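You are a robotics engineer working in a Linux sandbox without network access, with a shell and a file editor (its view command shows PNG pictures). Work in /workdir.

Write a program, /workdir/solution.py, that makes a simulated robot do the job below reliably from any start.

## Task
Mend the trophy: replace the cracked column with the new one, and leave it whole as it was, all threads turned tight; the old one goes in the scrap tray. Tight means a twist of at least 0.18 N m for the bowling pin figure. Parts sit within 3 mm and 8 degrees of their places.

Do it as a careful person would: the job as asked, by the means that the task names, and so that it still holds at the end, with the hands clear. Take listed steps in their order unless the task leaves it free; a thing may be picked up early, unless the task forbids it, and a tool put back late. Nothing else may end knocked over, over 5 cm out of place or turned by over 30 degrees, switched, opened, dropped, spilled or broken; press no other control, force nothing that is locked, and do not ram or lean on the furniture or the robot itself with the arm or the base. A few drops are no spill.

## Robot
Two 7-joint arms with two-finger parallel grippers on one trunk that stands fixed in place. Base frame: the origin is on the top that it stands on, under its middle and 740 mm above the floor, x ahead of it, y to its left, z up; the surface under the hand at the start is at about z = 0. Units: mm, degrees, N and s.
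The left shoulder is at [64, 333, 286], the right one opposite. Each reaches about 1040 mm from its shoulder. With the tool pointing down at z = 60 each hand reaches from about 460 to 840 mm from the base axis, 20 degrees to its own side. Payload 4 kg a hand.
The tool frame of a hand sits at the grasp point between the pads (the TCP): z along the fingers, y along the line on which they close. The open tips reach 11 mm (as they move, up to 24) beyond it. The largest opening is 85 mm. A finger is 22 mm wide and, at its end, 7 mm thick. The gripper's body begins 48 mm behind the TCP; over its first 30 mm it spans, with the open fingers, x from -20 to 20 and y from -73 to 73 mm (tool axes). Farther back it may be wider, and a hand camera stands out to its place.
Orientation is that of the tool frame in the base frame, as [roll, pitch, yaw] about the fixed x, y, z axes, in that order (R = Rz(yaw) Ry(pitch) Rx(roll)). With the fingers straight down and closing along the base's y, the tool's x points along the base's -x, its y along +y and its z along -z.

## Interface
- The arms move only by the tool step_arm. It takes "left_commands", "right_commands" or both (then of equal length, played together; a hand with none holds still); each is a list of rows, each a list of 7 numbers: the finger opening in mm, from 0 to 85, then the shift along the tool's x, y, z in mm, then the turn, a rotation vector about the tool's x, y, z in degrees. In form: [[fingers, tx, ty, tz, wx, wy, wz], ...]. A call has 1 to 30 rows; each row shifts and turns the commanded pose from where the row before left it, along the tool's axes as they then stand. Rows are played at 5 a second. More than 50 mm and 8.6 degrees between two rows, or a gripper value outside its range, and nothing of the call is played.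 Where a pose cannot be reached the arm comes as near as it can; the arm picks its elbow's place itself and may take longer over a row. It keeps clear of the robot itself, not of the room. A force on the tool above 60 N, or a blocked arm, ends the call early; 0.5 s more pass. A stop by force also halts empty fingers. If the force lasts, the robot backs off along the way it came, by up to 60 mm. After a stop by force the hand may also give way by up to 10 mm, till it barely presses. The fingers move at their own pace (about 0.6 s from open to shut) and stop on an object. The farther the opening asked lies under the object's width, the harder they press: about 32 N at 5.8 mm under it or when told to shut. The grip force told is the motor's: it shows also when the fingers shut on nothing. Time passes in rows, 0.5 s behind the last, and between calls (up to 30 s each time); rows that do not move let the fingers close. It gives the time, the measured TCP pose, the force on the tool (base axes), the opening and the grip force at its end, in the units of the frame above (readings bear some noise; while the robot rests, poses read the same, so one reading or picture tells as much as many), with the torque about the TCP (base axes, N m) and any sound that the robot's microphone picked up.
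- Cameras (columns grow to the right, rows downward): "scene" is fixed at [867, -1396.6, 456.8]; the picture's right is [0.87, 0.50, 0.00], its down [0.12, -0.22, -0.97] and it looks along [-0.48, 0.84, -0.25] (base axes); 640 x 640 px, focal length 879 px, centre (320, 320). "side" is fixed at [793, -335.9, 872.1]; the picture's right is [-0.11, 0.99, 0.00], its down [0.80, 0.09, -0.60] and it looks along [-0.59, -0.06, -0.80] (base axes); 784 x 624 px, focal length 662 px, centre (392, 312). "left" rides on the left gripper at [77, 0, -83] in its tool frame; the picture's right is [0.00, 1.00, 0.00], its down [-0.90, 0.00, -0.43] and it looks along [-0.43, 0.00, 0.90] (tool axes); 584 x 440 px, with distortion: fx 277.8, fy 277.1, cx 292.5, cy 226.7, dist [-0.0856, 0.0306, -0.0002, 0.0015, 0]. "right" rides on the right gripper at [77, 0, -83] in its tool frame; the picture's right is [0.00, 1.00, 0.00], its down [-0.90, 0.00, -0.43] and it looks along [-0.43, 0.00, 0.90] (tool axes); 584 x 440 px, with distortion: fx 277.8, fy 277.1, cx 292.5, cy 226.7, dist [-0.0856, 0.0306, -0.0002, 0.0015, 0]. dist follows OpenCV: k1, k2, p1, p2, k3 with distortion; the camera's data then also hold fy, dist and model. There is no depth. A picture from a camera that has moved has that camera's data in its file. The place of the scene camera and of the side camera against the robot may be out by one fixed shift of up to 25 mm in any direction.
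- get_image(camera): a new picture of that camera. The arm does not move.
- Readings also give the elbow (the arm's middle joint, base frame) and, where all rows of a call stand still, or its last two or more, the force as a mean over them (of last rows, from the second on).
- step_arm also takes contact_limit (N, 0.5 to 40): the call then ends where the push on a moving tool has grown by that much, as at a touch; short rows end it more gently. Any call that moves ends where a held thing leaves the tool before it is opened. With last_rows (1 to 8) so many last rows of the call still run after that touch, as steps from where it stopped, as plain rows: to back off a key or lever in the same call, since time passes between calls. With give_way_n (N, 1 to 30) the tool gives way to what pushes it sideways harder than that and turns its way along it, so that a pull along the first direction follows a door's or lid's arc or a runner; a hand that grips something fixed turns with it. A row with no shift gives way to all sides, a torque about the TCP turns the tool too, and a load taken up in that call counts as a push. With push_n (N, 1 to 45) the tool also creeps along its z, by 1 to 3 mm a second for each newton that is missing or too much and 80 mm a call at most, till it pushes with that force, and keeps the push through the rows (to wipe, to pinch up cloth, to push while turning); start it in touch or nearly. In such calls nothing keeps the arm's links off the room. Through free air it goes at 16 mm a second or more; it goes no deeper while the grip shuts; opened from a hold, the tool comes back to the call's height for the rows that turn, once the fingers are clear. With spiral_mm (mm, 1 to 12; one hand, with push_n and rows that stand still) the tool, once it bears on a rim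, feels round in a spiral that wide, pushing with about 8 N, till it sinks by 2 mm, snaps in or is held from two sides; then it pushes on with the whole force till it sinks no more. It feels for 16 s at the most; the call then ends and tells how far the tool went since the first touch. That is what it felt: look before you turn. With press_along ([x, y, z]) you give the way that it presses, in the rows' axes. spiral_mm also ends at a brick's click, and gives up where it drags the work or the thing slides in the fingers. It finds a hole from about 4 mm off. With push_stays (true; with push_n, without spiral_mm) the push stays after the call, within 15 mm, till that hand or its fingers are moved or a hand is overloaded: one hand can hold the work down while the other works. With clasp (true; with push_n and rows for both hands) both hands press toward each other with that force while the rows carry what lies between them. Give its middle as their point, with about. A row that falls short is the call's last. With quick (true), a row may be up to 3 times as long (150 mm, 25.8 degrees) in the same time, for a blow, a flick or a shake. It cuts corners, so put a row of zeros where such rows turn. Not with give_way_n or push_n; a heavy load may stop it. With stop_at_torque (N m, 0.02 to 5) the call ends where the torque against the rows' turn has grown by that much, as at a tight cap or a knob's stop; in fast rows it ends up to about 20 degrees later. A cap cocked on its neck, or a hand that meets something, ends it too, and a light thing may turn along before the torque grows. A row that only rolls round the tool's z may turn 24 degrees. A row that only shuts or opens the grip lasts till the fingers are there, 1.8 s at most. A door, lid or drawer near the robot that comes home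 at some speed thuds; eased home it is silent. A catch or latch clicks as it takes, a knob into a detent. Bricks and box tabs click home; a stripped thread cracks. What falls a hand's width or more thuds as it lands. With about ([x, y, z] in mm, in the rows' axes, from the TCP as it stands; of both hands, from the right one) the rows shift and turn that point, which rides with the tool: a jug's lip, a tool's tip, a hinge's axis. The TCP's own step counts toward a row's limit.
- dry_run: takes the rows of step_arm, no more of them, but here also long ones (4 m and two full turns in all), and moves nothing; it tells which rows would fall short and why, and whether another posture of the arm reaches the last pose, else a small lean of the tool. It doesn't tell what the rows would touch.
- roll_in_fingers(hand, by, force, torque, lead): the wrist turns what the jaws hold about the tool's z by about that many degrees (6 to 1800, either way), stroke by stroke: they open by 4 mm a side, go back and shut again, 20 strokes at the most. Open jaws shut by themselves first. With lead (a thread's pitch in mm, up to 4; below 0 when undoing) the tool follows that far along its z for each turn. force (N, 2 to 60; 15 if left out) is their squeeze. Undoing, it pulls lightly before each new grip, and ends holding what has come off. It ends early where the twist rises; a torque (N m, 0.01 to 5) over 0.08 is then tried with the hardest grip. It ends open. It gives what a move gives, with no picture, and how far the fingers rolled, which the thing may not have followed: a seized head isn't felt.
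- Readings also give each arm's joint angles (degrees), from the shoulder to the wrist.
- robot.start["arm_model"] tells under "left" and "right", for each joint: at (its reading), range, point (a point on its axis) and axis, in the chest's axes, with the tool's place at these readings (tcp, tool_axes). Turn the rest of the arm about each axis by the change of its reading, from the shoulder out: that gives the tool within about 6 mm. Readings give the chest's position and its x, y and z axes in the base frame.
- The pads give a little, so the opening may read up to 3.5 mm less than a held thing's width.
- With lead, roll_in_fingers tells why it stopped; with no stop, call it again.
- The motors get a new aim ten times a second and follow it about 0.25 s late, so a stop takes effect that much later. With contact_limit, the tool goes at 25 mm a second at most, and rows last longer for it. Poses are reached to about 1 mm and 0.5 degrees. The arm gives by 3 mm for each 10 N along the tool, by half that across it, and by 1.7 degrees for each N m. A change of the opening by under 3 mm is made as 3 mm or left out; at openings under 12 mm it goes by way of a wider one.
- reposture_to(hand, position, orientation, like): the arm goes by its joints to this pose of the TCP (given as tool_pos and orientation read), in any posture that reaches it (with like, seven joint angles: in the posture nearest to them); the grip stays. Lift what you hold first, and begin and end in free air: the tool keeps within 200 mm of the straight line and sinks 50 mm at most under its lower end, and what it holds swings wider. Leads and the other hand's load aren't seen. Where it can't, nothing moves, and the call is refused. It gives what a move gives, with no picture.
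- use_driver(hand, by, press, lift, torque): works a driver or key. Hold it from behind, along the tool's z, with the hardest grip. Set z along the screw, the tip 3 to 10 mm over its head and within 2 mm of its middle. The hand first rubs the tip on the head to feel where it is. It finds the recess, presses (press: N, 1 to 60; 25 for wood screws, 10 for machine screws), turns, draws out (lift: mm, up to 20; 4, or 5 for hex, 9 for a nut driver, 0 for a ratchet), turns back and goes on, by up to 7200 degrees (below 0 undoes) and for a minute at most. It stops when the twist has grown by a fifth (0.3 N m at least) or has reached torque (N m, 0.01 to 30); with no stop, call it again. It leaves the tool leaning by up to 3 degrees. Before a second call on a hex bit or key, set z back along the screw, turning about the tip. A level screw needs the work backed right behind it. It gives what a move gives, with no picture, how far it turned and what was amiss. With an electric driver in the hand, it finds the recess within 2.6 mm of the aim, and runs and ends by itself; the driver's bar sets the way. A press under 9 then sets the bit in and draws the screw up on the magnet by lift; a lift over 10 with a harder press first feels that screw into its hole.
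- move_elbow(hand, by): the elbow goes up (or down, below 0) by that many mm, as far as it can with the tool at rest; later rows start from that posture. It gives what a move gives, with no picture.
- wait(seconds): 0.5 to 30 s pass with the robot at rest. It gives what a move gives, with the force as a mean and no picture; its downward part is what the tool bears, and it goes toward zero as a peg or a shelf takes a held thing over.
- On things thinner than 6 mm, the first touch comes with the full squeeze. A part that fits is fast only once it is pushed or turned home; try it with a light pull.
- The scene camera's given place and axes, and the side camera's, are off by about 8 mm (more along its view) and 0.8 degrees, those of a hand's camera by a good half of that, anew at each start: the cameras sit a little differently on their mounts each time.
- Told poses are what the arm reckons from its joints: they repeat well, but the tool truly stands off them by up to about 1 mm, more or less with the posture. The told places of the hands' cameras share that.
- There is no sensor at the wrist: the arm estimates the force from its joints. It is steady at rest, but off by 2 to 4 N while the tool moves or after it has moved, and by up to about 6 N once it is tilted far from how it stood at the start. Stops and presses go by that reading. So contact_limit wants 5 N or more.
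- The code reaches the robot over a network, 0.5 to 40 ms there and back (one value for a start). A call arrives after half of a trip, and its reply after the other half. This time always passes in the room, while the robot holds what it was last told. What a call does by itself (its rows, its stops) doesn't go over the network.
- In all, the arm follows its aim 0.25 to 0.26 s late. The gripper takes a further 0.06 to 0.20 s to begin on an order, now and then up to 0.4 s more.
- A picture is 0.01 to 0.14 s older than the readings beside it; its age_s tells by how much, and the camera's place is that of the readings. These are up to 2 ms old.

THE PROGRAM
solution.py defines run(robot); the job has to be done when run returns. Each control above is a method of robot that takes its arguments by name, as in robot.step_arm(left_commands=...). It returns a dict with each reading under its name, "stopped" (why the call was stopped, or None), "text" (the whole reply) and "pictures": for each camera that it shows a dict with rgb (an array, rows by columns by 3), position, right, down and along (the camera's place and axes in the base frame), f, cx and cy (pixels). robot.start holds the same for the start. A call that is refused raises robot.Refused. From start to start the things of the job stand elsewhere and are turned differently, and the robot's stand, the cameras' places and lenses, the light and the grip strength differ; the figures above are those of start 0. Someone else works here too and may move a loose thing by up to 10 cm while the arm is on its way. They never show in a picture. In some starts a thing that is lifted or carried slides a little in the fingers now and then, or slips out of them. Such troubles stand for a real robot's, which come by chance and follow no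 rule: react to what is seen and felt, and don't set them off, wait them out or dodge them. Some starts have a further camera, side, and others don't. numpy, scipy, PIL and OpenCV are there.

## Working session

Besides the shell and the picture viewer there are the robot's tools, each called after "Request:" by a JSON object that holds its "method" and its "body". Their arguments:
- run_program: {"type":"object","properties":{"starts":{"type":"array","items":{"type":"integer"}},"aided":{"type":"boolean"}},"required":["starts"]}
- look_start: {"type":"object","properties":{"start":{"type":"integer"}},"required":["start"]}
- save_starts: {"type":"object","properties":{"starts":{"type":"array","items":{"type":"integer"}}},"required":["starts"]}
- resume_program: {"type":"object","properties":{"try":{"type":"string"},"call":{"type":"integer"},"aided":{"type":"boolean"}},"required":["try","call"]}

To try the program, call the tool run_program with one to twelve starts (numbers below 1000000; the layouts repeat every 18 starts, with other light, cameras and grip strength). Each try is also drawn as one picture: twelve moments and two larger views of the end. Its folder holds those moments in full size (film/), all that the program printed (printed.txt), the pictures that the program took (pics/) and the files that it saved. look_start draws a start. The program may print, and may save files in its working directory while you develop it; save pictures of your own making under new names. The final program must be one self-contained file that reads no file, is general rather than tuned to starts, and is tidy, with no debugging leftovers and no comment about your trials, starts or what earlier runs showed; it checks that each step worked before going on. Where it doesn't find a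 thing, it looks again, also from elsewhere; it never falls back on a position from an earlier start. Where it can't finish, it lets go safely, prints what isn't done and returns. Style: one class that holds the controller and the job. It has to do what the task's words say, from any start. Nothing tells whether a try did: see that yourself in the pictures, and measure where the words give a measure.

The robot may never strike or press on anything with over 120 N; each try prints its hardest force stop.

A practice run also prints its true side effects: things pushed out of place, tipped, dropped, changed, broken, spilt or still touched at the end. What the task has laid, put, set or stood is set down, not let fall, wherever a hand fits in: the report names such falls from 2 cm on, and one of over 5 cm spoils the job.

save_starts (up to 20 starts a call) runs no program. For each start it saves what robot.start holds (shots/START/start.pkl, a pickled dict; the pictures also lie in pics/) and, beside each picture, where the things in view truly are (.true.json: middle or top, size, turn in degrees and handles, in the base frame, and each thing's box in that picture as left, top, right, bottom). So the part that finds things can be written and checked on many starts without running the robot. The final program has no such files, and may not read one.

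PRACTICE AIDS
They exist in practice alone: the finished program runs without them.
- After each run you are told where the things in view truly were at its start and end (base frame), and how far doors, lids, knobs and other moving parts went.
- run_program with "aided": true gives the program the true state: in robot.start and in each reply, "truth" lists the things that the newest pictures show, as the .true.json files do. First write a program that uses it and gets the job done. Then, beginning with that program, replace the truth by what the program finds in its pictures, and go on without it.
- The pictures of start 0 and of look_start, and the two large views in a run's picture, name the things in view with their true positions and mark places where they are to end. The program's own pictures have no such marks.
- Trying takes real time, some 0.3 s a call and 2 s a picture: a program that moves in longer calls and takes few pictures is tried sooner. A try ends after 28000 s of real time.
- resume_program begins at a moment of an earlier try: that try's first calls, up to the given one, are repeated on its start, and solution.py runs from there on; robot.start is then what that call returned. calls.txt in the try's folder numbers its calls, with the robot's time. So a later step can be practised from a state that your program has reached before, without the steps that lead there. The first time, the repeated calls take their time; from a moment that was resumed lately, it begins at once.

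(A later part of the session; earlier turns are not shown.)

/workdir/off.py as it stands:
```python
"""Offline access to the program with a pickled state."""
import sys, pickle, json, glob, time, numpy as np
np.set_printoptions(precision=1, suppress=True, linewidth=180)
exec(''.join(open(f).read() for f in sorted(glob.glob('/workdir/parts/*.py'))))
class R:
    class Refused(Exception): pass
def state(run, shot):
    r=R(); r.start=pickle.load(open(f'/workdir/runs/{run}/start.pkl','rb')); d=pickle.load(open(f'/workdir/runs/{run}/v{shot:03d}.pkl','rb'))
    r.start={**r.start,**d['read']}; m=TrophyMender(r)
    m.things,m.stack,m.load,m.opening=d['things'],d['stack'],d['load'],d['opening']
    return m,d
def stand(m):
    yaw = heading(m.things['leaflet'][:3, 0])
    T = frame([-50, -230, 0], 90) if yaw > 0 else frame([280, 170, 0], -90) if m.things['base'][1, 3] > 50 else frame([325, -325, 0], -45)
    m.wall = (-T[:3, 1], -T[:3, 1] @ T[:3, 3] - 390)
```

```bash
cd /workdir && cat parts/60_perception.py parts/70_plan.py
```

```text
    # ------------------------------------------------------------------------------- perception

    def view(self, hand):
        picture = self.call("get_image", camera=hand)["pictures"][hand]
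        pose = np.eye(4)
        pose[:3] = np.c_[picture["right"], picture["down"], picture["along"], picture["position"]]
        lens = (picture["f"], picture.get("fy", picture["f"]), picture["cx"], picture["cy"], *picture.get("dist", [0] * 5))
        rgb = picture["rgb"].astype(np.float32)
        fingers = carried(self.tool(hand), hand_balls(self.sense(hand, "finger_gap"))[len(HAND_BODY):])
        robot = np.vstack([self.fixtures, fingers, self.balls_now(self.other(hand))])
        return View(pose @ self.mount.get(hand, np.eye(4)), lens, rgb, tints_of(rgb), robot)

    def group(self, name):
        """A thing and what rides on it."""
        return [name] + self.stack * (name == "base")

    def solids(self, name):
        own = np.linalg.inv(self.things[name])
        return [solid for part in self.group(name) for solid in moved(SOLIDS[part], own @ self.things[part])]

    def screens(self, name):
        """The solids that may hide some of a thing."""
        poses = {**self.standing(), **{part: self.tool(hand) @ pose for hand, (part, pose) in self.load.items()}}
        return [solid for other, pose in poses.items() if other not in self.group(name) + ["tray", "leaflet"]
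                for solid in moved(SOLIDS[other], pose)]

    def record(self, name, pose):
        """Note where a thing is; of the turns that look alike, the one nearest to its last."""
        alike = pose @ symmetries(name)
        change = alike[dot(alike[:, :3, 0], self.things[name][:3, 0]).argmax()] @ np.linalg.inv(self.things[name])
        for part in self.group(name):
            self.things[part] = change @ self.things[part]
        self.lost.discard(name)

    def room_at(self, name, poses, skip=()):
        """How far the middle of a thing at some poses is from the other things."""
        return self.room(carried(poses @ BLOCKS[name][0][0], np.zeros((1, 4))), [*self.group(name), "tray", *skip])

    def weigh(self, name, views, start):
        """Fit a thing to each view from a first guess, keeping it on its level."""
        ground, screens = frame(start[:3, 3]), self.screens(name)
        solids = moved(self.solids(name), np.linalg.inv(ground) @ start)
        edges, fits, colours = edges_of(solids), [], []
        for view in views:
            near = varied(ground, [0, -10, 10] if len(views) > 1 and not self.mount else [0], [0])
            near = near[contrast([view], edges, near, 7).argmax()]
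            fits.append(fit_edges([view], solids, near, (5, 5, 3 if len(views) > 1 else 1, 0, 0, 5), screens))
            colours.append(contrast([view], edges, fits[-1].pose[None], 4)[0])
        colour = np.average(colours, 0, [fit.sought + 1e-3 for fit in fits])
        mean = np.average([step_between(ground, fit.pose) for fit in fits], 0, [fit.found + 1e-3 for fit in fits])
        pose = ground @ nudge(mean * [1, 1, 0, 1, 1, 1]) @ np.linalg.inv(ground) @ start
        vacant = name not in PARTS or self.room_at(name, pose, ["base", "leaflet"]) > 0
        return Match((support(*fits) + colour) * (colour > 0.05) * vacant, pose)

    def match(self, name, views, guesses):
        """The best of some guesses, or a better pose close by."""
        best = finest(self.weigh(name, views, guess) for guess in guesses)
        turn = 7 * (name in PERIODS or lean(best.pose) > 45)
        near = varied(best.pose, [-8, 0, 8], np.unique(turn * np.arange(-6, 7)))
        near = [best.pose] + best_poses(views, self.solids(name), near, 8, turn)
        return finest([best] + [self.weigh(name, views, guess) for guess in near])

    def accept(self, name, match):
        if match.merit > FOUND:
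            self.record(name, match.pose)
        return match.merit > FOUND

    def guesses(self, name, views, rest=0, radius=np.inf):
        """The likeliest poses of a thing that rests at some lean within a radius of its last place."""
        step, turn = (40, 12) if name == "leaflet" else (20 if name in ("tray", "base") and radius > 200 else 10, 18)
        period = 360 if rest % 180 else PERIODS.get(name, 0)
        points = self.table.points
        points = points[~(points % step).any(1) & (length((points - self.things[name][:3, 3])[:, :2]) < radius)]
        points = points + TRAY_FLOOR * UP * (name in PARTS) * self.in_tray(points)[:, None]
        poses = (frame(points[:, None], np.arange(0, max(period, 1), turn)) @ resting(name, rest)).reshape(-1, 4, 4)
        return best_poses(views, self.solids(name), poses[self.room_at(name, poses) > 5], step, turn * (period > 0))

    def search_near(self, name, views):
        """Seek a thing where it should be, and then as far as someone may have moved it."""
        expected = self.things[name]
        best = self.match(name, views, [expected])
        if best.merit < SURE:
            rest = min(RESTS.get(name, [0]), key=lambda rest: abs(rest - lean(expected)))
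            best = finest([best, self.match(name, views, self.guesses(name, views, rest, 130))])
        return self.accept(name, best)

    def search_all(self, name, views, radius):
        """Seek a thing that may have fallen: standing, lying or back on the rod.

        The columns look alike, so one that has not fallen is first sought where it was.
        """
        if name.endswith("column") and name not in self.unseated:
            unmoved = self.weigh(name, views, self.things[name])
            if unmoved.merit > SURE:
                return unmoved
        guesses = [guess for rest in RESTS.get(name, [0]) for guess in self.guesses(name, views, rest, radius)]
        if name in PARTS and SEATS[name] == RING_TOP + sum(PARTS[part][1] for part in self.stack):
            guesses += list(self.seat(name) @ frame(yaw=np.arange(0, PERIODS.get(name, 1), 10)))
        return self.match(name, views, guesses)

    def look(self, hand, name):
        """Find a thing anew in the hand's picture, and note as lost whatever has left its place."""
        view = self.view(hand)
        name = "base" if name in self.stack else name
        if not self.search_near(name, [view]):
            self.lost.add(name)
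        elif name == "base" and "tier" in self.stack:
            fit = fit_edges([view], SOLIDS["tier"], self.things["tier"], (1, 1, 1, 0, 0, 2), self.screens("tier"))
            if support(fit) > 0.4:
                self.things["tier"] = frame(self.seat("tier")[:3, 3], heading(fit.pose[:3, 0]))
        for other, pose in self.standing().items():
            axis = apply(pose, np.outer([0.5, 1, 1.5], BLOCKS[other][0][0][:3, 3]))
            if other not in self.stack + ["leaflet"] and tint_at(view, axis, GREEN).min() > 0.8:
                self.lost.add(other)

    def look_at_load(self, hand):
        """Measure how the load has slid and tipped in the fingers."""
        name, held = self.load[hand]
        view, screens, tool = self.view(hand), self.screens(name), self.tool(hand)
        fit = max((fit_edges([view], moved(SOLIDS[name], held), shifted(tool, slid * UP), (3, 1, 4, 2, 3, 1), screens)
                   for slid in range(4, -21, -4)), key=support)
        if support(fit) > 0.3:
            self.load[hand] = (name, np.linalg.inv(tool) @ fit.pose @ held)

    def look_round(self, hand, position, spins):
        """Pictures from a position, or the nearest in reach, with the camera turned several ways as far as there is room."""
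        state = self.states_of(hand, frame(position, roll=180))
        wrist_rise = state[2] + WRIST_TO_TCP - self.shoulder[hand][2]
        state[1] = np.clip(state[1], 200, np.sqrt((UPPER_ARM + FOREARM - 20) ** 2 - wrist_rise ** 2))
        poses = self.poses_of(hand, [[*state[:3], spin, 0] for spin in sorted(spins, reverse=bool(self.state(hand)[3] > 0))])
        if self.wall is not None:
            self.make_way(hand, poses)
        views = []
        for pose in poses[self.slack(hand, poses, load=self.load.get(hand), margin=15) > 3]:
            self.travel(hand, pose)
            views.append(self.view(hand))
        return views

    def post(self, hand, height=470):
        """A position high up and close to the mast, where no wall can be."""
        return [260, 0.42 * self.shoulder[hand][1], height]

    def map_table(self, views):
        """Find the green top, and which of it is bare."""
        axis = np.arange(-1400, 1401, 10)
        points = grid(axis, axis, [0])
        green = np.any([tint_at(view, points, GREEN) > 0.5 for view in views], 0).reshape(len(axis), -1)
        green = cv2.morphologyEx(green.astype(np.uint8), cv2.MORPH_OPEN, np.ones((5, 5), np.uint8))
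        if not green.any():
            raise RuntimeError("the table is not to be seen")
        labels = cv2.connectedComponents(green)[1]
        green = (labels == np.bincount(labels[labels > 0]).argmax()).astype(np.uint8)
        top = cv2.fillConvexPoly(0 * green, cv2.convexHull(cv2.findNonZero(green)), 1)
        from_edge, from_things = (10 * cv2.distanceTransform(mask, cv2.DIST_L2, 5)[top > 0] for mask in (top, green))
        self.table = Table(points[top.ravel() > 0], from_edge, from_things)

    def find_wall(self):
        """The wall runs along that long edge of the table to which the leaflet has its back."""
        corners = cv2.boxPoints(cv2.minAreaRect(self.table.points[:, :2].astype(np.float32)))
        along = max(corners[1:3] - corners[:2], key=length)
        normal = direction(heading(along) + 90)
        normal *= -np.sign(normal @ self.things["leaflet"][:3, 1])
        self.wall = (normal, (self.table.points @ normal).min() - 5)

    def survey(self):
        """Draw both hands back to their posts, and from there find the table and all that is on it."""
        for hand in sorted(HANDS, key=lambda hand: abs(self.tool(hand)[1, 3])):
            state = self.states_of(hand, frame(self.post(hand), roll=180))
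            self.travel(hand, self.poses_of(hand, [*state[:3], np.clip(self.state(hand)[3], -120, 120), 0]))
            self.untwist(hand)
        for height, spins in ((470, (-120, 0, 120)), (550, (-120, -60, 0, 60, 120))):
            views = [view for hand in HANDS for view in self.look_round(hand, self.post(hand, height), spins)]
            self.map_table(views)
            for name in ("tray", "base", "leaflet", "new column"):
                if name in self.lost:
                    self.accept(name, self.match(name, views, self.guesses(name, views)))
            if not self.lost:
                break
        if "leaflet" in self.lost:
            raise RuntimeError("the leaflet, which tells where the wall is, is not to be seen")
        self.find_wall()

    def calibrate(self, hand):
        """Find how a hand's camera sits on its mount, from pictures of the trophy taken all round, far and near."""
        views, mount = [], np.eye(4)
        for height, doubt in ((330, 4), (235 if "figure" in self.stack else 200, 3)):
            views += self.look_round(hand, self.things["base"][:3, 3] + height * UP, (-110, 0, 110))
            seen = [view._replace(pose=view.pose @ mount) for view in views]
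            if not seen:
                continue
            places = [self.things["base"][:3, 3] for view in seen[:3] if self.search_near("base", [view])]
            if not places:
                self.lost.add("base")
                raise Setback("the base is not where it was")
            start = frame(np.mean(places, 0), heading(self.things["base"][:3, 0]))
            fit = fit_edges(seen, self.solids("base"), start, (5, 5, 0, 0, 0, 3), self.screens("base"), 11,
                            (doubt, doubt, 1.3 * doubt, 0.5, 0.5, 0.5))
            if support(fit) < 0.45:
                raise Setback(f"the pictures of the {hand} camera do not agree")
            self.record("base", fit.pose)
            mount = mount @ fit.mount
        self.mount[hand] = mount

    def find_lost(self, name):
        """Look for what has left its place: from over that place, from higher up, and then from both posts."""
        first, second = self.working, self.other(self.working)
        place = self.things[name][:3, 3] * [1, 1, 0]
        best = finest([])
        for hand, position, radius in ((first, place + (400 if name == "base" else 330) * UP, 250), (first, place + 470 * UP, 500),
                                       (first, self.post(first), np.inf), (second, self.post(second), np.inf)):
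            if best.merit < SURE and (views := self.look_round(hand, position, (-110, 0, 110))):
                best = finest([best, self.search_all(name, views, radius)])
        if not self.accept(name, best):
            raise RuntimeError(f"the {name} is nowhere to be seen")
        if name in PARTS and length((best.pose - self.seat(name))[:3, 3]) < 10:
            self.things[name][:3, 3] = self.seat(name)[:3, 3]
            self.stack.append(name)
    # --------------------------------------------------------------------------------- planning

    def seat(self, name):
        raised = THREAD_PITCH * min(self.turns_out, THREAD_TURNS) * (name == "figure")
        return self.things["base"] @ frame([0, 0, SEATS[name] + raised])

    @staticmethod
    def clearing_height(name, on_rod):
        """How far the hand must rise from a part's place before it may go sideways, with the part or without."""
        return max(ROD_TOP - SEATS[name] + 28 if on_rod else 0, 90 if name == "figure" else 65)

    def reach_merit(self, hand, name, places, grasp, where):
        """How well the hand can hold a part at each of some places, and rise from there."""
        skip = [name] + {"rod": ["base"] + self.stack, "tray": ["tray"]}.get(where, [])
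        avoid = None if where == "spot" else MAST[:1]
        load = None if where == "aside" else (name, np.linalg.inv(grasp))
        poses = places @ grasp
        least = np.where((abs(poses[:, 2, 1]) < 0.12) & (poses[:, 2, 2] < -0.3), 22.0, -1.0)
        for height in np.array([0, 0.5, 1]) * self.clearing_height(name, where == "rod"):
            alive = least >= 0
            slack = self.slack(hand, shifted(poses[alive], height * UP), opening_for(name), load, skip, avoid)
            least[alive] = np.minimum(least[alive], slack)
        return np.where(least < 0, -np.inf, least - abs(self.states_of(hand, poses)[:, 3]) / 40)

    def holds(self, name, places, where):
        """For each hand and tilt, the best way to hold a part at one of some places."""
        steepest = 65 if lean(places[0]) > 45 else 5 if name == "figure" else 45
        tilts = [tilt for tilt in range(-180, 180, 10) if abs(abs(tilt) - lean(places[0])) < steepest]
        holds = []
        for hand in HANDS:
            for tilt in tilts:
                merits = self.reach_merit(hand, name, places, upright_grasp(name, tilt), where)
                if merits.max() > -np.inf:
                    turn = heading(places[0, :3, :3].T @ places[merits.argmax(), :3, 0])
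                    grasp = frame(yaw=turn) @ upright_grasp(name, tilt)
                    bonus = 25 * grips_deep(name, tilt) + 3 * (hand == self.working) - abs(tilt) / 4 - max(tilt, 0) / 8
                    holds.append(Hold(hand, grasp, merits.max() + bonus))
        if not holds:
            raise RuntimeError(f"no hand can hold the {name} ({where})")
        return sorted(holds, key=lambda hold: -hold.merit)

    def picks(self, name):
        return self.holds(name, self.things[name] @ symmetries(name), self.where(name))

    def end_places(self, name, target):
        """The places that will do for a part on the rod or in the tray, and what speaks against each."""
        if target == "rod":
            places = self.seat(name) @ symmetries(name)
            return places, (25.0 if name == "tier" else 8.0) * (np.arange(len(places)) > 0)
        spots = frame(grid([0, -25, 25], [0, -15, 15], [TRAY_FLOOR]))
        places = (self.things["tray"] @ spots[:, None] @ symmetries(name)).reshape(-1, 4, 4)
        return places, length(places[:, :2, 3] - self.things["tray"][:2, 3]) / 5

    def free_spots(self, name):
        """Bare places on the table for a part, the best first, and what speaks against each."""
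        bare = (self.table.from_things > 35) & ~(self.table.points % 20).any(1)
        spots, from_edge = self.table.points[bare], self.table.from_edge[bare]
        probes = np.c_[spots + 20 * UP, np.zeros(len(spots))][:, None]
        room = np.minimum(self.room(probes, skip=[name]), gap_between(probes, self.fixtures))
        cost = length(spots - self.things[name][:3, 3] * [1, 1, 0]) / 18
        cost += np.maximum(105 - room, 0) / 3 + np.maximum(170 - from_edge, 0) / 7
        order = [index for index in np.argsort(cost) if room[index] > 55 and from_edge[index] > 60]
        return spots[order], cost[order]

    def plan_move(self, name, target, picks):
        """Choose the hold and the end place for taking a part to "rod", "tray" or "aside".

        Where no hold reaches both ends, the plan ends at a spot from which another can go on, with the
        part as nearly upright as the hand can turn it.
        """
        options, onward_holds = [], []

        def consider(hold, places, where, costs):
            merits = hold.merit - costs + self.reach_merit(hold.hand, name, places, hold.grasp, where)
            if merits.max() > -np.inf:
                options.append((merits.max(), Plan(hold.hand, hold.grasp, places[merits.argmax()], where)))

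        if target != "aside":
            places, costs = self.end_places(name, target)
            for hold in picks:
                consider(hold, places, target, costs)
            onward_holds = [] if options else self.holds(name, places, target)[:3]
        spots, spot_costs = self.free_spots(name)
        rests = sorted(RESTS.get(name, [0]) + [RIGHTING_LEAN] * (name == "riser"))
        for rest, first in product(rests, range(0, len(spots), 80)):
            if options or rest > lean(self.things[name]) + 10:
                break
            costs = spot_costs[first:first + 80]
            places = frame(spots[first:first + 80, None], np.arange(0, 360, 30)).reshape(-1, 4, 4)
            if rest:
                places = (places[:, None] @ resting(name, rest) @ symmetries(name)).reshape(-1, 4, 4)
            elif onward_holds:
                onward = [hold.merit + self.reach_merit(hold.hand, name, places, hold.grasp, "aside") for hold in onward_holds]
                costs = costs - np.reshape(onward, (len(onward), len(costs), -1)).max((0, 2))
            for hold in picks[:4]:
                consider(hold, places, "spot", np.repeat(costs, len(places) // len(costs)))
        if not options:
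            raise RuntimeError(f"there is no place to set the {name} down")
        return max(options, key=lambda option: option[0])[1]

    def screwing_range(self):
        """The hand that can turn the figure farthest in a stroke, and its lowest and highest spin there."""
        chosen = (-np.inf,)
        spins = np.arange(-SPIN_LIMIT + 5, SPIN_LIMIT, 5.0)
        for hand in HANDS:
            state = self.states_of(hand, self.seat("figure") @ upright_grasp("figure", 0))
            states = np.array([[[*state[:2], state[2] + rise, spin, 0] for spin in spins] for rise in (0, 45)])
            slack = self.slack(hand, self.poses_of(hand, states), 45, None, ["base"] + self.stack, MAST[:1]).min(0)
            for run in np.split(np.arange(len(spins)), np.flatnonzero(np.diff(slack > 2)) + 1):
                merit = spins[run[-1]] - spins[run[0]] + 3 * min(np.median(slack[run]), 25)
                if slack[run[0]] > 2 and len(run) > 8 and merit > chosen[0]:
                    chosen = (merit, hand, spins[run[0]], spins[run[-1]])
        if len(chosen) == 1:
            raise RuntimeError("no hand can turn the figure")
        return chosen[1:]
```

```bash
cd /workdir && cat parts/80_job.py parts/90_run.py; cat dev/common.py dev/watch.py dev/drop2.py
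```

```text
    # ------------------------------------------------------------------------- taking and placing

    def in_tray(self, points):
        return (abs(apply(np.linalg.inv(self.things["tray"]), points))[:, :2] < [70, 60]).all(1)

    def where(self, name):
        return "rod" if name in self.stack else "tray" if self.in_tray([self.things[name][:3, 3]])[0] else "aside"

    def rise(self, hand, height, **limits):
        return self.slide(hand, shifted(self.aim[hand], height * UP), **limits)

    def draw_back(self, hand, height):
        """Let go of what has not been lifted, and go straight up to a height as far as there is room."""
        if hand not in self.load and self.opening[hand] == 0:
            self.set_fingers(hand, np.clip(self.sense(hand, "finger_gap") + 18, 45, 85))
        rises = np.arange(20, height - self.aim[hand][2, 3], 20)
        if len(rises):
            free = np.cumprod(self.slack(hand, frame(np.outer(rises, UP)) @ self.aim[hand], skip=BLOCKS) > -3)
            self.rise(hand, 20 * free.sum(), contact_limit=TOUCH + 4)

    def check_place(self, hand, name, expected):
        """Look at a thing, and see that it still is about where the plan has it."""
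        self.look(hand, name)
        if self.lost:
            raise Setback(f"the {min(self.lost)} is not where it was")
        step = step_between(expected, self.things[name])
        if length(step[:3]) > 12 or length(step[3:]) > 12:
            raise Setback(f"the {name} has been moved")

    def reach_for(self, hand, name, grasp):
        """Bring the open hand round a part, by sight."""
        expected = self.things[name]
        height = self.clearing_height(name, name in self.stack)
        self.set_fingers(hand, opening_for(name))
        self.travel(hand, shifted(expected @ grasp, height * UP))
        self.check_place(hand, name, expected)
        self.settle(hand, shifted(self.things[name] @ grasp, height * UP))
        if self.slide(hand, self.things[name] @ grasp, contact_limit=TOUCH + 2):
            raise Setback(f"the {hand} hand touched something on its way down to the {name}")
        self.check_place(hand, name, self.things[name])
        self.settle(hand, self.things[name] @ grasp)

    def grip(self, hand, name):
        self.set_fingers(hand, 0)
        if self.sense(hand, "finger_gap") < 5:
            self.lose(name)
        if not -5 < self.sense(hand, "finger_gap") - PARTS[name][0] < 4:
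            raise Setback(f"the {name} is not squarely between the fingers")

    def lift(self, hand, name, grasp, pull=TOUCH + 4):
        """Lift the gripped part clear; where it withstands the pull, go back and return False."""
        start, height = self.aim[hand], self.clearing_height(name, name in self.stack)
        self.load[hand] = (name, np.linalg.inv(grasp))
        if self.rise(hand, 8, pace=1.6, contact_limit=pull) or self.rise(hand, height - 8, contact_limit=pull + 2):
            self.slide(hand, start, contact_limit=TOUCH + 2)
            del self.load[hand]
            return False
        if name in self.stack:
            self.stack.remove(name)
        return True

    def let_go(self, hand, name):
        self.set_fingers(hand, opening_for(name))
        self.rise(hand, self.clearing_height(name, name in self.stack))

    def holding(self, hand, place):
        """The tool's pose that brings its load to a place."""
        return place @ np.linalg.inv(self.load[hand][1])

    def lower(self, hand, goal, beyond=5):
        """Go down to a pose and gently a little beyond; returns how far above it the hand stays."""
        if self.tool(hand)[2, 3] < goal[2, 3] + 7 or not self.slide(hand, shifted(goal, 4 * UP), contact_limit=TOUCH + 2):
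            self.slide(hand, shifted(goal, -beyond * UP), pace=1.2, contact_limit=TOUCH)
        return self.tool(hand)[2, 3] - goal[2, 3]

    def thread_on(self, hand, place):
        """Let the load down the rod, feeling for the hole wherever it bears; returns how high it stays."""
        seat = place[2, 3]
        goal = self.holding(hand, place)
        for level in [level for level in (ROD_TOP, ROD_SHOULDER) if level > seat] + [seat]:
            passed = 2.5 if level == seat else -3.3
            for tries in range(4):
                step = shifted(goal, (level - seat) * UP)
                if self.tool(hand)[2, 3] - step[2, 3] < min(passed, 0) or self.lower(hand, step) < passed:
                    break
                if tries == 3:
                    return self.tool(hand)[2, 3] - goal[2, 3]
                self.play(hand, [[0] * 7] * 2, push_n=8, spiral_mm=3 + tries, press_along=(-goal[2, :3]).tolist())
                self.aim[hand] = self.tool(hand)
                goal = shifted(goal, (self.tool(hand)[:3, 3] - goal[:3, 3]) * [1, 1, 0])
        return self.tool(hand)[2, 3] - goal[2, 3]

    def put(self, name, plan):
        """Carry the load to its place, set it down there and let go."""
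        hand, anchor = plan.hand, {"rod": "base", "tray": "tray"}.get(plan.where)
        height = self.clearing_height(name, plan.where == "rod")
        place = plan.place
        self.travel(hand, shifted(self.holding(hand, place), height * UP))
        self.look_at_load(hand)
        if anchor:
            expected = self.things[anchor]
            self.check_place(hand, anchor, expected)
            place = self.things[anchor] @ np.linalg.inv(expected) @ place
        self.settle(hand, shifted(self.holding(hand, place), height * UP))
        short = self.thread_on(hand, place) if plan.where == "rod" else self.lower(hand, self.holding(hand, place), 12)
        if short > 3:
            self.rise(hand, height - short)
            raise Setback(f"something keeps the {name} {short:.0f} mm above its place")
        del self.load[hand]
        self.things[name] = place
        self.unseated.discard(name)
        if plan.where == "rod":
            self.stack.append(name)
        self.let_go(hand, name)
        if lean(place) > 5:
            self.lose(name)
        else:
            self.check_place(hand, name, place)

    def move(self, name, target):
        """Take a part, or carry on with it, toward "rod", "tray" or "aside"."""
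        if self.load:
            (hand, (_, pose)), = self.load.items()
            plan = self.plan_move(name, target, [Hold(hand, np.linalg.inv(pose), 0)])
            self.begin_with(hand, (plan.place @ plan.grasp)[None])
        else:
            plan = self.plan_move(name, target, self.picks(name))
            self.begin_with(plan.hand, np.array([self.things[name], plan.place]) @ plan.grasp)
            self.reach_for(plan.hand, name, plan.grasp)
            self.grip(plan.hand, name)
            if not self.lift(plan.hand, name, plan.grasp):
                raise Setback(f"the {name} did not come up")
        self.put(name, plan)

    def begin_with(self, hand, poses):
        """Get a hand ready to work at some poses."""
        self.working = hand
        if hand not in self.mount:
            self.calibrate(hand)
        self.make_way(hand, poses)

    # ----------------------------------------------------------------------------------- screwing

    def over_figure(self, hand, spin):
        """The pose for turning the figure."""
        state = self.states_of(hand, self.seat("figure") @ upright_grasp("figure", 0))
        return self.poses_of(hand, [*state[:3], spin, 0])

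    def roll(self, hand, turn, pace, lead=0.0, press=0.0, **limits):
        """Turn the hand left about its own axis, rising by `lead` mm a turn, after sinking by `press` mm."""
        count = int(abs(turn) / pace) + 1
        rows = [[self.opening[hand], 0, 0, -lead * turn / 360 / count, 0, 0, -turn / count]] * count
        return self.play(hand, [[self.opening[hand], 0, 0, press, 0, 0, 0]] * bool(press) + rows, **limits)

    def begin_screwing(self, hand, spin):
        self.begin_with(hand, self.over_figure(hand, spin)[None])
        self.things["figure"] = self.seat("figure")
        self.reach_for(hand, "figure", np.linalg.inv(self.seat("figure")) @ self.over_figure(hand, spin))

    def stroke(self, hand, spin, turn):
        """Wind the open hand back to a spin, centre it by sight, grip the figure and turn it left.

        The hand presses down a little meanwhile, so that the base stays put. Returns whether it got stuck.
        """
        if self.roll(hand, spin - self.state(hand)[3], 12):
            raise Setback(f"the open {hand} hand was stopped in its turn")
        self.check_place(hand, "base", self.things["base"])
        self.settle(hand, self.over_figure(hand, spin))
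        self.grip(hand, "figure")
        pace, limits = (12, {"stop_at_torque": STUCK}) if abs(turn) > 25 else (4, {})
        stopped = self.roll(hand, turn, pace, THREAD_PITCH, PRESS, **limits)
        self.turns_out = max(self.turns_out + (self.state(hand)[3] - spin) / 360, 0)
        self.things["figure"] = self.seat("figure")
        return bool(stopped)

    def release(self, hand):
        """Open the fingers after a stroke; returns the twist to the right that they held."""
        held = self.sense(hand, "moment")[2]
        self.set_fingers(hand, opening_for("figure"))
        return held - self.sense(hand, "moment")[2]

    def unscrew(self):
        """Turn the figure off its thread, in short strokes while it is stiff, and lift it."""
        hand, low, high = self.screwing_range()
        self.begin_screwing(hand, low)
        self.tight, stiff = False, True
        for _ in range(60):
            stuck = self.stroke(hand, low, 24 if stiff else high - low)
            if self.turns_out > THREAD_TURNS + 0.2 and self.lift(hand, "figure", upright_grasp("figure", 0), TOUCH):
                return
            stiff = self.release(hand) < -STIFF or stuck
        raise RuntimeError("the figure does not come off its thread")

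    def screw(self):
        """Turn the figure down its thread, in short strokes where it is stiff or nearly home, till it is surely tight."""
        hand, low, high = self.screwing_range()
        self.turns_out = min(self.turns_out, THREAD_TURNS)
        self.begin_screwing(hand, high)
        twists, stiff = [], False
        while not any(np.mean(twists[-last:]) - TWIST_DOUBT / np.sqrt(last) > TIGHT for last in range(2, len(twists) + 1)):
            if len(twists) > 100:
                raise RuntimeError("the figure does not get tight")
            to_go = 360 * (self.turns_out - 0.1)
            if stiff or to_go < 13:
                stuck = self.stroke(hand, (low + high) / 2, -13)
            else:
                stuck = self.stroke(hand, high, -to_go / np.ceil(to_go / (high - low)))
            twists.append(self.release(hand))
            stiff = twists[-1] > STIFF or stuck
        if self.turns_out * THREAD_PITCH > 2.5:
            self.unseated.add("figure")
            raise Setback("the figure has jammed above its seat")
        self.tight = True
        self.let_go(hand, "figure")
        self.check_place(hand, "base", self.things["base"])

    # ------------------------------------------------------------------------------------ the job

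    def stack_is_right(self):
        """Whether all that is on the rod may stay there."""
        skew = wrap(heading(self.things["tier"][:3, 0]) - heading(self.things["base"][:3, 0]), 90)
        askew = "tier" in self.stack and abs(skew) > 6
        return self.stack == WHOLE[:len(self.stack)] and not askew and self.unseated.isdisjoint(self.stack)

    def next_part(self):
        """The part that has to be moved next, if any."""
        if self.load:
            return self.load[self.working][0]
        if not self.stack_is_right():
            return self.stack[-1]
        if self.where("cracked column") != "tray":
            return "cracked column"
        return WHOLE[len(self.stack)] if self.stack != WHOLE else None

    def target(self, name):
        if name == "cracked column":
            return "tray"
        return "rod" if self.stack_is_right() and self.stack + [name] == WHOLE[:len(self.stack) + 1] else "aside"

    def advance(self):
        """Do the next step that the job needs; returns False when there is none."""
        name = self.next_part()
        if self.wall is None:
            self.survey()
        elif self.lost:
            self.find_lost(min(self.lost, key=lambda name: (name in self.unseated, name)))
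        elif name == "figure" and name in self.stack:
            self.unscrew()
        elif name:
            self.move(name, self.target(name))
        elif not self.tight:
            self.screw()
        elif "cracked column" in self.unseated:
            self.move("cracked column", "tray")
        else:
            return False
        return True

    def left_to_do(self):
        undone = [f"the {name} is not on the trophy" for name in WHOLE if name not in self.stack]
        undone += ["the cracked column is not in the scrap tray"] * (self.where("cracked column") != "tray")
        undone += ["the tier is askew"] * (self.stack == WHOLE and not self.stack_is_right())
        return undone + ["the figure is not tight"] * (not self.tight)

    def withdraw(self):
        """Set down what is still held, and bring the hand clear."""
        for _ in range(3):
            with suppress(RuntimeError):
                self.draw_back(self.working, 300 if self.load else 420)
            with suppress(RuntimeError):
                if not self.load:
                    return
                self.lost.clear()
                self.move(self.next_part(), "aside")

    def mend(self):
        setbacks = Counter()
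        try:
            for _ in range(60):
                try:
                    if not self.advance():
                        break
                except Setback as setback:
                    setbacks[str(setback)] += 1
                    if setbacks[str(setback)] > 6:
                        raise
                    print(f"Trying again: {setback}.")
                    with suppress(Setback):
                        self.draw_back(self.working, 300)
        except RuntimeError as trouble:
            print(f"Giving up: {trouble}.")
        self.withdraw()
        print("Not done: " + "; ".join(self.left_to_do()) + "." if self.left_to_do() else "The trophy is mended.")


def run(robot):
    TrophyMender(robot).mend()
import sys, pickle, time, os, traceback, copy
np.set_printoptions(precision=1, suppress=True, linewidth=200)
NAMES = {'trophy base': 'base', 'column': 'new column', 'marble tier': 'tier', 'trophy riser': 'riser', 'bowling pin figure': 'figure',
         'cracked column': 'cracked column', 'trophy leaflet': 'leaflet', 'scrap tray': 'tray', 'column ring': 'ring'}


def say(*a):
    print(*a, flush=True); print(*a, file=sys.__stdout__, flush=True)


class Logged(TrophyMender):
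    @classmethod
    def resumed(cls, robot, run, shot):
        first = pickle.load(open(f'/workdir/runs/{run}/start.pkl', 'rb'))
        now = robot.wait(seconds=0.5)
        robot.start = {**first, **now}
        self = cls(robot)
        d = pickle.load(open(f'/workdir/runs/{run}/v{shot:03d}.pkl', 'rb'))
        self.things, self.stack, self.load, self.opening, self.truth = d['things'], d['stack'], d['load'], d['opening'], d['known']
        for key, value in (d.get('more') or {}).items(): setattr(self, key, value)
        self.table = Table(*pickle.load(open(f'/workdir/runs/{run}/table.pkl', 'rb')))
        return self

    def __init__(self, robot):
        sys.stdout = open('log.txt', 'w')
        self.count, self.truth, self.raw, self.t0, self.shots = 0, {}, {}, time.time(), 0
        super().__init__(robot)
        self.note(robot.start)
        pickle.dump({k: v for k, v in robot.start.items()}, open('start.pkl', 'wb'))

    def note(self, reply):
        self.seen = []
        for t in reply.get('truth') or []:
            if t['name'] in NAMES:
                name = NAMES[t['name']]
                if 'centre' in t:
                    self.truth[name] = frame([*t['centre'][:2], t['foot_top_z'][0]], t['yaw']); self.raw[name] = t; self.seen.append(name)
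                elif name == 'tray':
                    self.truth[name] = frame([*t['top'][:2], 0], t['yaw']); self.seen.append(name)

    def call(self, control, **arguments):
        reply = super().call(control, **arguments)
        self.count += 1
        self.note(reply)
        hand = arguments.get('hand') or next((h for h in HANDS if f'{h}_commands' in arguments), None)
        rows = arguments.get(f'{hand}_commands')
        line = f'  #{self.count} {control[:6]} {(hand or arguments.get("camera") or "-")[:1]} n{len(rows) if rows else 0} ' + ' '.join(f'{k}={v}' for k, v in arguments.items() if 'commands' not in k and k not in ('hand', 'camera'))
        if control == 'dry_run':
            if 'fall short' in reply['text']:
                print(line, reply['text'][:400].replace('\n', ' | '), flush=True)
        elif hand and 'clock' in reply:
            off = length(posture(self.shoulder[hand], self.tool(hand))[1] - self.sense(hand, 'elbow'))
            extra = {k: v for k, v in reply.items() if not k.startswith(('left_', 'right_', 'chest')) and k not in ('text', 'pictures', 'truth', 'clock') and v is not None and 'joints allow' not in k}
            print(line, f't{reply["clock"]:.0f}/{time.time() - self.t0:.0f}', self.sense(hand, 'tool_pos'), 'st', self.state(hand)[3:], 'F', self.sense(hand, 'wrist_force'), 'Mz', self.sense(hand, 'moment')[2],
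                  'gap', self.sense(hand, 'finger_gap'), self.sense(hand, 'grip_force'), f'elb {off:.0f}', extra or '', flush=True)
        elif control == 'get_image':
            cam = arguments['camera']; pic = dict(reply['pictures'][cam]); pic['rgb'] = cv2.imencode('.png', pic['rgb'])[1]
            self.shots += 1
            pickle.dump(dict(pic=pic, cam=cam, call=self.count, read={k: v for k, v in self.reading.items() if k not in ('pictures', 'arm_model', 'truth')}, truth=reply.get('truth'),
                             known=dict(self.truth), things=dict(self.things), stack=list(self.stack), load=dict(self.load), opening=dict(self.opening),
                             more={k: copy.deepcopy(getattr(self, k)) for k in ("unseated", 'mount', 'wall', 'lost', 'working', 'turns_out', 'tight')}, where=[f.name for f in traceback.extract_stack()[-6:-1]]), open(f'v{self.shots:03d}.pkl', 'wb'))
            print(line, f'v{self.shots:03d}', flush=True)
        return reply
#include watchlib
def run(robot):
    Watch(robot).finish()
#include watchlib
class Drop(Watch):
    WHO = {'tier': 3, 'riser': 3}

    def setup(self):
        self.rng = np.random.default_rng(int(abs(self.robot.start['pictures']['scene']['position'][0] * 10)))
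        self.left, self.rows_left = dict(self.WHO), None
        return self

    def lift(self, hand, name, *a):
        self.rows_left = None
        chance = 0.75 if name in self.stack or self.target(name) != 'aside' else 0
        if self.left.get(name) and name not in self.unseated and self.rng.random() < chance:
            self.rows_left = int(self.rng.integers(8, 26))
        return super().lift(hand, name, *a)

    def play(self, hand, rows, **limits):
        if hand in self.load and self.rows_left is not None and 'push_n' not in limits:
            if self.rows_left < len(rows):
                left, self.rows_left = self.rows_left, None
                name, held = self.load[hand]
                self.left[name] -= 1
                rows = [list(r) for r in rows[:min(left + 3, 30)]]
                for r in rows[left:]: r[0] = PARTS[name][0] + 5
                stopped = self.call('step_arm', **{f'{hand}_commands': rows}, **limits)['stopped']
                self.call('step_arm', **{f'{hand}_commands': [[PARTS[name][0] + 6, 0, 0, 0, 0, 0, 0]] * 5})
                self.aim[hand] = self.tool(hand)
                print('DROP', name, 'from', (self.tool(hand) @ held)[:3, 3].round(), flush=True)
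                self.raw.pop(name, None)
                self.call('get_image', camera='scene')
                self.note_slip(hand)
            self.rows_left -= len(rows)
        return super().play(hand, rows, **limits)

    def advance(self):
        if self.stack == WHOLE[:3] and not self.unseated and not self.lost: return False
        return super().advance()

    def left_to_do(self):
        return []

    def find_lost(self, name):
        try: super().find_lost(name)
        finally:
            t = self.raw.get(name); print('  true', name, t and t['centre'], t and t['tilt'], 'found' if name not in self.lost else 'LOST', self.where(name), self.error(name, self.things[name]), flush=True)

def run(robot):
    Drop(robot).setup().finish()
```

```bash
cd /workdir && cat sub.py vlib.py dev/watchlib.py rep.py; cat t19.py | head -60
```

```text
def sub(path, a, b, n=1):
    path='/workdir/'+path if '/' in path else [f for f in __import__('glob').glob('/workdir/parts/*.py') if f.split('/')[-1].startswith(path)][0]
    s=open(path).read(); assert s.count(a)>=1,(path,a); assert n!=1 or s.count(a)==1,(path,a,s.count(a)); open(path,'w').write(s.replace(a,b))
from off import *
import os
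RUNS16=[f'016_start{s}' for s in (30,31,32,33,34,35,36,37,38,39,41,42)]
def load(run,shot):
    d=pickle.load(open(f'/workdir/runs/{run}/v{shot:03d}.pkl','rb')); d['pic']['rgb']=cv2.imdecode(d['pic']['rgb'],1); d['shot']=shot; d['run']=run; return d
def shots(run): return sorted(int(f[-7:-4]) for f in glob.glob(f'/workdir/runs/{run}/v*.pkl'))
def rawview(d):
    p=d['pic']; pose=np.eye(4); pose[:3]=np.c_[p['right'],p['down'],p['along'],p['position']]
    return View(pose,(p['f'],p.get('fy',p['f']),p['cx'],p['cy'],*p.get('dist',[0]*5)),p['rgb'].astype(np.float32),tints_of(p['rgb'].astype(np.float32)),robot_balls(d))
NAMES = {'trophy base': 'base', 'column': 'new column', 'marble tier': 'tier', 'trophy riser': 'riser', 'bowling pin figure': 'figure',
         'cracked column': 'cracked column', 'trophy leaflet': 'leaflet', 'scrap tray': 'tray'}
def truth(d):
    out={}
    for t in d['truth'] or []:
        if t['name'] in NAMES and 'centre' in t:
            n=NAMES[t['name']]; z=t['centre'][2]-PARTS[n][1]/2 if n in PARTS else 0
            if n in PARTS and not any(n==v[0] for v in d['load'].values()):
                for zz in (0,4,42,117,133,161):
                    if abs(z-zz)<0.7: z=zz
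            out[n]=frame([*t['centre'][:2],z],t['yaw'])
    return out

_starts={}
def mender(d):
    if d['run'] not in _starts: _starts[d['run']]=pickle.load(open(f"/workdir/runs/{d['run']}/start.pkl",'rb'))
    r=R(); r.start={**_starts[d['run']],**d['read']}; m=TrophyMender(r); m.things,m.stack,m.load,m.opening=dict(d['things']),list(d['stack']),dict(d['load']),d['opening']; m.lost=set()
    return m
def robot_balls(d):
    m=mender(d); hand=d['cam']
    if hand not in HANDS: return MAST
    fingers=carried(m.tool(hand),hand_balls(float(m.sense(hand,'finger_gap')))[len(HAND_BODY):])
    return np.vstack([MAST,fingers,m.balls_now(m.other(hand))]+[pedestal_balls(m.shoulder[h]) for h in HANDS])
def draw(view,solids,pose,screens,k=4,box=None,im=None):
    e=edges_of(solids); _,index,pts,outw,size,border=outline(view,e,pose[None],True)
    px=project(view,pts); ok=np.isfinite(px[:,0]); hid=hidden(view,pts,screens+moved(solids,pose)); ok&=~hid
    if box is None:
        c=(px[ok].min(0)+px[ok].max(0))/2 if ok.any() else np.array([292,220]); h=max((px[ok].max(0)-px[ok].min(0)).max()/2+10,30) if ok.any() else 200
        k=300/h; box=c-h
    A=np.array([[k,0,-k*box[0]],[0,k,-k*box[1]]]); im=cv2.warpAffine(view.rgb[...,::-1].astype(np.uint8),A,(600,600),flags=cv2.INTER_CUBIC)
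    for p,b in zip(px[ok],border[ok]): cv2.circle(im,tuple(((p-box)*k*16).astype(int)),18,(255,0,255) if b else (255,255,0),-1,cv2.LINE_AA,4)
    return im
def sheet(ims,cols,out='/tmp/a.png',w=None):
    ims=list(ims)
    while len(ims)%cols: ims.append(0*ims[0])
    im=np.vstack([np.hstack(ims[i:i+cols]) for i in range(0,len(ims),cols)])
    if w: im=cv2.resize(im,None,fx=w/im.shape[1],fy=w/im.shape[1],interpolation=cv2.INTER_AREA)
    cv2.imwrite(out,im)
def group(T,stack):
    base=T['base']; return SOLIDS['base']+[s for n in stack for s in moved(SOLIDS[n],frame([0,0,SEATS[n]],heading(T[n][:3,0])-heading(base[:3,0]) if n in T else 0))]
def tintim(v):
    return np.clip(v.tints@np.array([[255,255,255],[0,200,255],[255,60,0],[0,0,255],[0,140,0]],np.float32),0,255).astype(np.uint8)

def feed(m,d):
    m.reading={**m.robot.start,**d['read']}; m.opening=d['opening']
    m.robot.get_image=lambda camera: {'pictures':{camera:d['pic']}}
def fresh(run):
    r=R(); r.start=pickle.load(open(f'/workdir/runs/{run}/start.pkl','rb')); return TrophyMender(r)
def viewof(m,d):
    feed(m,d); return m.view(d['cam'])
def full(run,shot):
    """Mender in the state logged with a view (newer runs)."""
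    d=load(run,shot); m=mender(d)
    for k,v in d['more'].items(): setattr(m,k,v)
    m.unseated=set(d['more'].get('fallen',d['more'].get('unseated',())))
    m.lost=set(m.lost); m.table=Table(*pickle.load(open(f'/workdir/runs/{run}/table.pkl','rb')))
    return m,d
class Watch(Logged):
    def error(self, name, pose):
        if name not in self.seen: return 'unseen'
        t = self.raw.get(name)
        mid = apply(pose, [[0, 0, PARTS[name][1] / 2 if name in PARTS else 0]])[0]
        true = np.array(t['centre']) if name in PARTS else self.truth[name][:3, 3]
        e = mid - true
        if length(e) > 3.5: self.big.append((self.shots, name, e.round().tolist()))
        return f"err {e} yaw {wrap(heading(pose[:3, 0]) - heading(self.truth[name][:3, 0]), PERIODS.get(name, 1e-3)):.1f} tilt {lean(pose):.1f}/{t.get('tilt') if t else ''}"

    big = []

    def accept(self, name, match):
        ok = super().accept(name, match)
        print(f'   SEE {name} {match.merit:.2f}', self.error(name, match.pose), flush=True)
        return ok

    def look(self, hand, name):
        super().look(hand, name)
        if name in self.stack + ['base'] and 'tier' in self.stack: print('   tier', self.error('tier', self.things['tier']))

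    def look_at_load(self, hand):
        name, before = self.load[hand]
        super().look_at_load(hand)
        print('   LOAD', name, step_between(before, self.load[hand][1]), self.error(name, self.tool(hand) @ self.load[hand][1]), flush=True)

    def map_table(self, views):
        super().map_table(views)
        pickle.dump(tuple(self.table), open('table.pkl', 'wb'))

    def calibrate(self, hand):
        super().calibrate(hand)
        print('   MOUNT', hand, step_between(np.eye(4), self.mount[hand]), self.error('base', self.things['base']))

    def plan_move(self, name, target, picks):
        plan = super().plan_move(name, target, picks)
        print('PLAN', name, target, plan.hand, round(float(self.states_of(plan.hand, plan.place @ plan.grasp)[4])), plan.where, plan.place[:3, 3], flush=True)
        return plan

    def finish(self):
        try:
            self.mend()
        except (Exception, SystemExit):
            print(traceback.format_exc()); say('CRASH', traceback.format_exc()[-300:])
        self.call('get_image', camera='scene')
        for t in self.raw.values(): print('END', t['name'], t['centre'], t['yaw'], t['tilt'], flush=True)
        for line in dict.fromkeys(open('log.txt')):
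            if line.startswith(('Trying', 'Giving', 'Not done')) and 'slipped' not in line: print(line.strip()[:90], file=sys.__stdout__)
import sys,glob,re,numpy as np
for d in sorted(glob.glob(f'/workdir/runs/{sys.argv[1]}*')):
    L=open(d+'/log.txt').read().split('\n'); out=[]
    see=[(float(m[2]),m[1],i) for i,l in enumerate(L) if (m:=re.match(r'   SEE (.*?) (\d\.\d\d)',l))]
    low=sorted(see)[:2]
    errs=[(np.array(m[2].split(),float),m[1],i) for i,l in enumerate(L) if (m:=re.match(r'   (?:SEE|LOAD) ([a-z ]+).*?err \[(.*?)\]',l))]
    first=next((i for i,l in enumerate(L) if 'MOUNT' in l),0)
    big=[f'{n.strip()}@{i}:{np.abs(e).max():.1f}' for e,n,i in errs if i>first and np.abs(e).max()>2.6]
    mz=[(int(m[1]),float(m[2]),float(m[3])) for l in L if (m:=re.search(r' n(\d+) .* Mz (\S+) gap (\S+)',l))]
    tw=[round(a[1]-b[1],2) for a,b in zip(mz,mz[1:]) if a[0]==5 and a[2]<32 and b[0]==1 and b[2]>40]
    sp=[re.search(r"\] *(\{.*)?$|elb \d+ (.*)",l) for l in L if 'spiral_mm' in l]
    print(d[-7:],'low',[f'{n}@{i}:{m}' for m,n,i in low],'big',big,'spirals',len(sp),'twists',tw[-9:],'plans',''.join(l.split(' [')[0].split()[-3][0] for l in L if l.startswith('PLAN')))
    for i,l in enumerate(L):
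        if l.startswith(('Trying','Giving','Not done','Trace')): print('     ',i,l[:140])
from vlib import *
import re
for run in sorted(os.path.basename(r) for r in glob.glob('/workdir/runs/020*')+glob.glob('/workdir/runs/019_start5[17]')):
    L=open(f'/workdir/runs/{run}/log.txt').read().split('\n')
    for i,l in enumerate(L):
        if l.startswith('Trying again: the riser has slipped'):
            ss=[int(x[-3:]) for x in L[i:i+25] if re.search(r'get_im [lr].* v\d+$',x)][:3]
            m,d=full(run,ss[0]); views=[viewof(m,load(run,s)) for s in ss]; t=time.time()
            tr=[x for s in ss for x in load(run,s)['truth'] if x['name']=='trophy riser']
            per={rest:round(m.match('riser',views,m.guesses('riser',views,rest,250)).merit,2) for rest in RESTS['riser']}
            b=m.search_all('riser',views,250)
            print(run[-2:],'true',tr and (tr[0]['centre'],tr[0]['tilt']),per,round(b.merit,2),apply(b.pose,[[0,0,14]])[0],round(lean(b.pose)),round(time.time()-t),flush=True)
m,d=full('020_start68',36); views=[viewof(m,load('020_start68',s)) for s in (36,37,38)]; m.lost|={'riser','new column'}
for n in ('new column','riser','tier'):
    b=m.search_all(n,views,250); m.accept(n,b); print(n,round(b.merit,2),b.pose[:3,3],round(lean(b.pose)))
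print([(h.hand,round(h.merit)) for h in m.picks('riser')])
```

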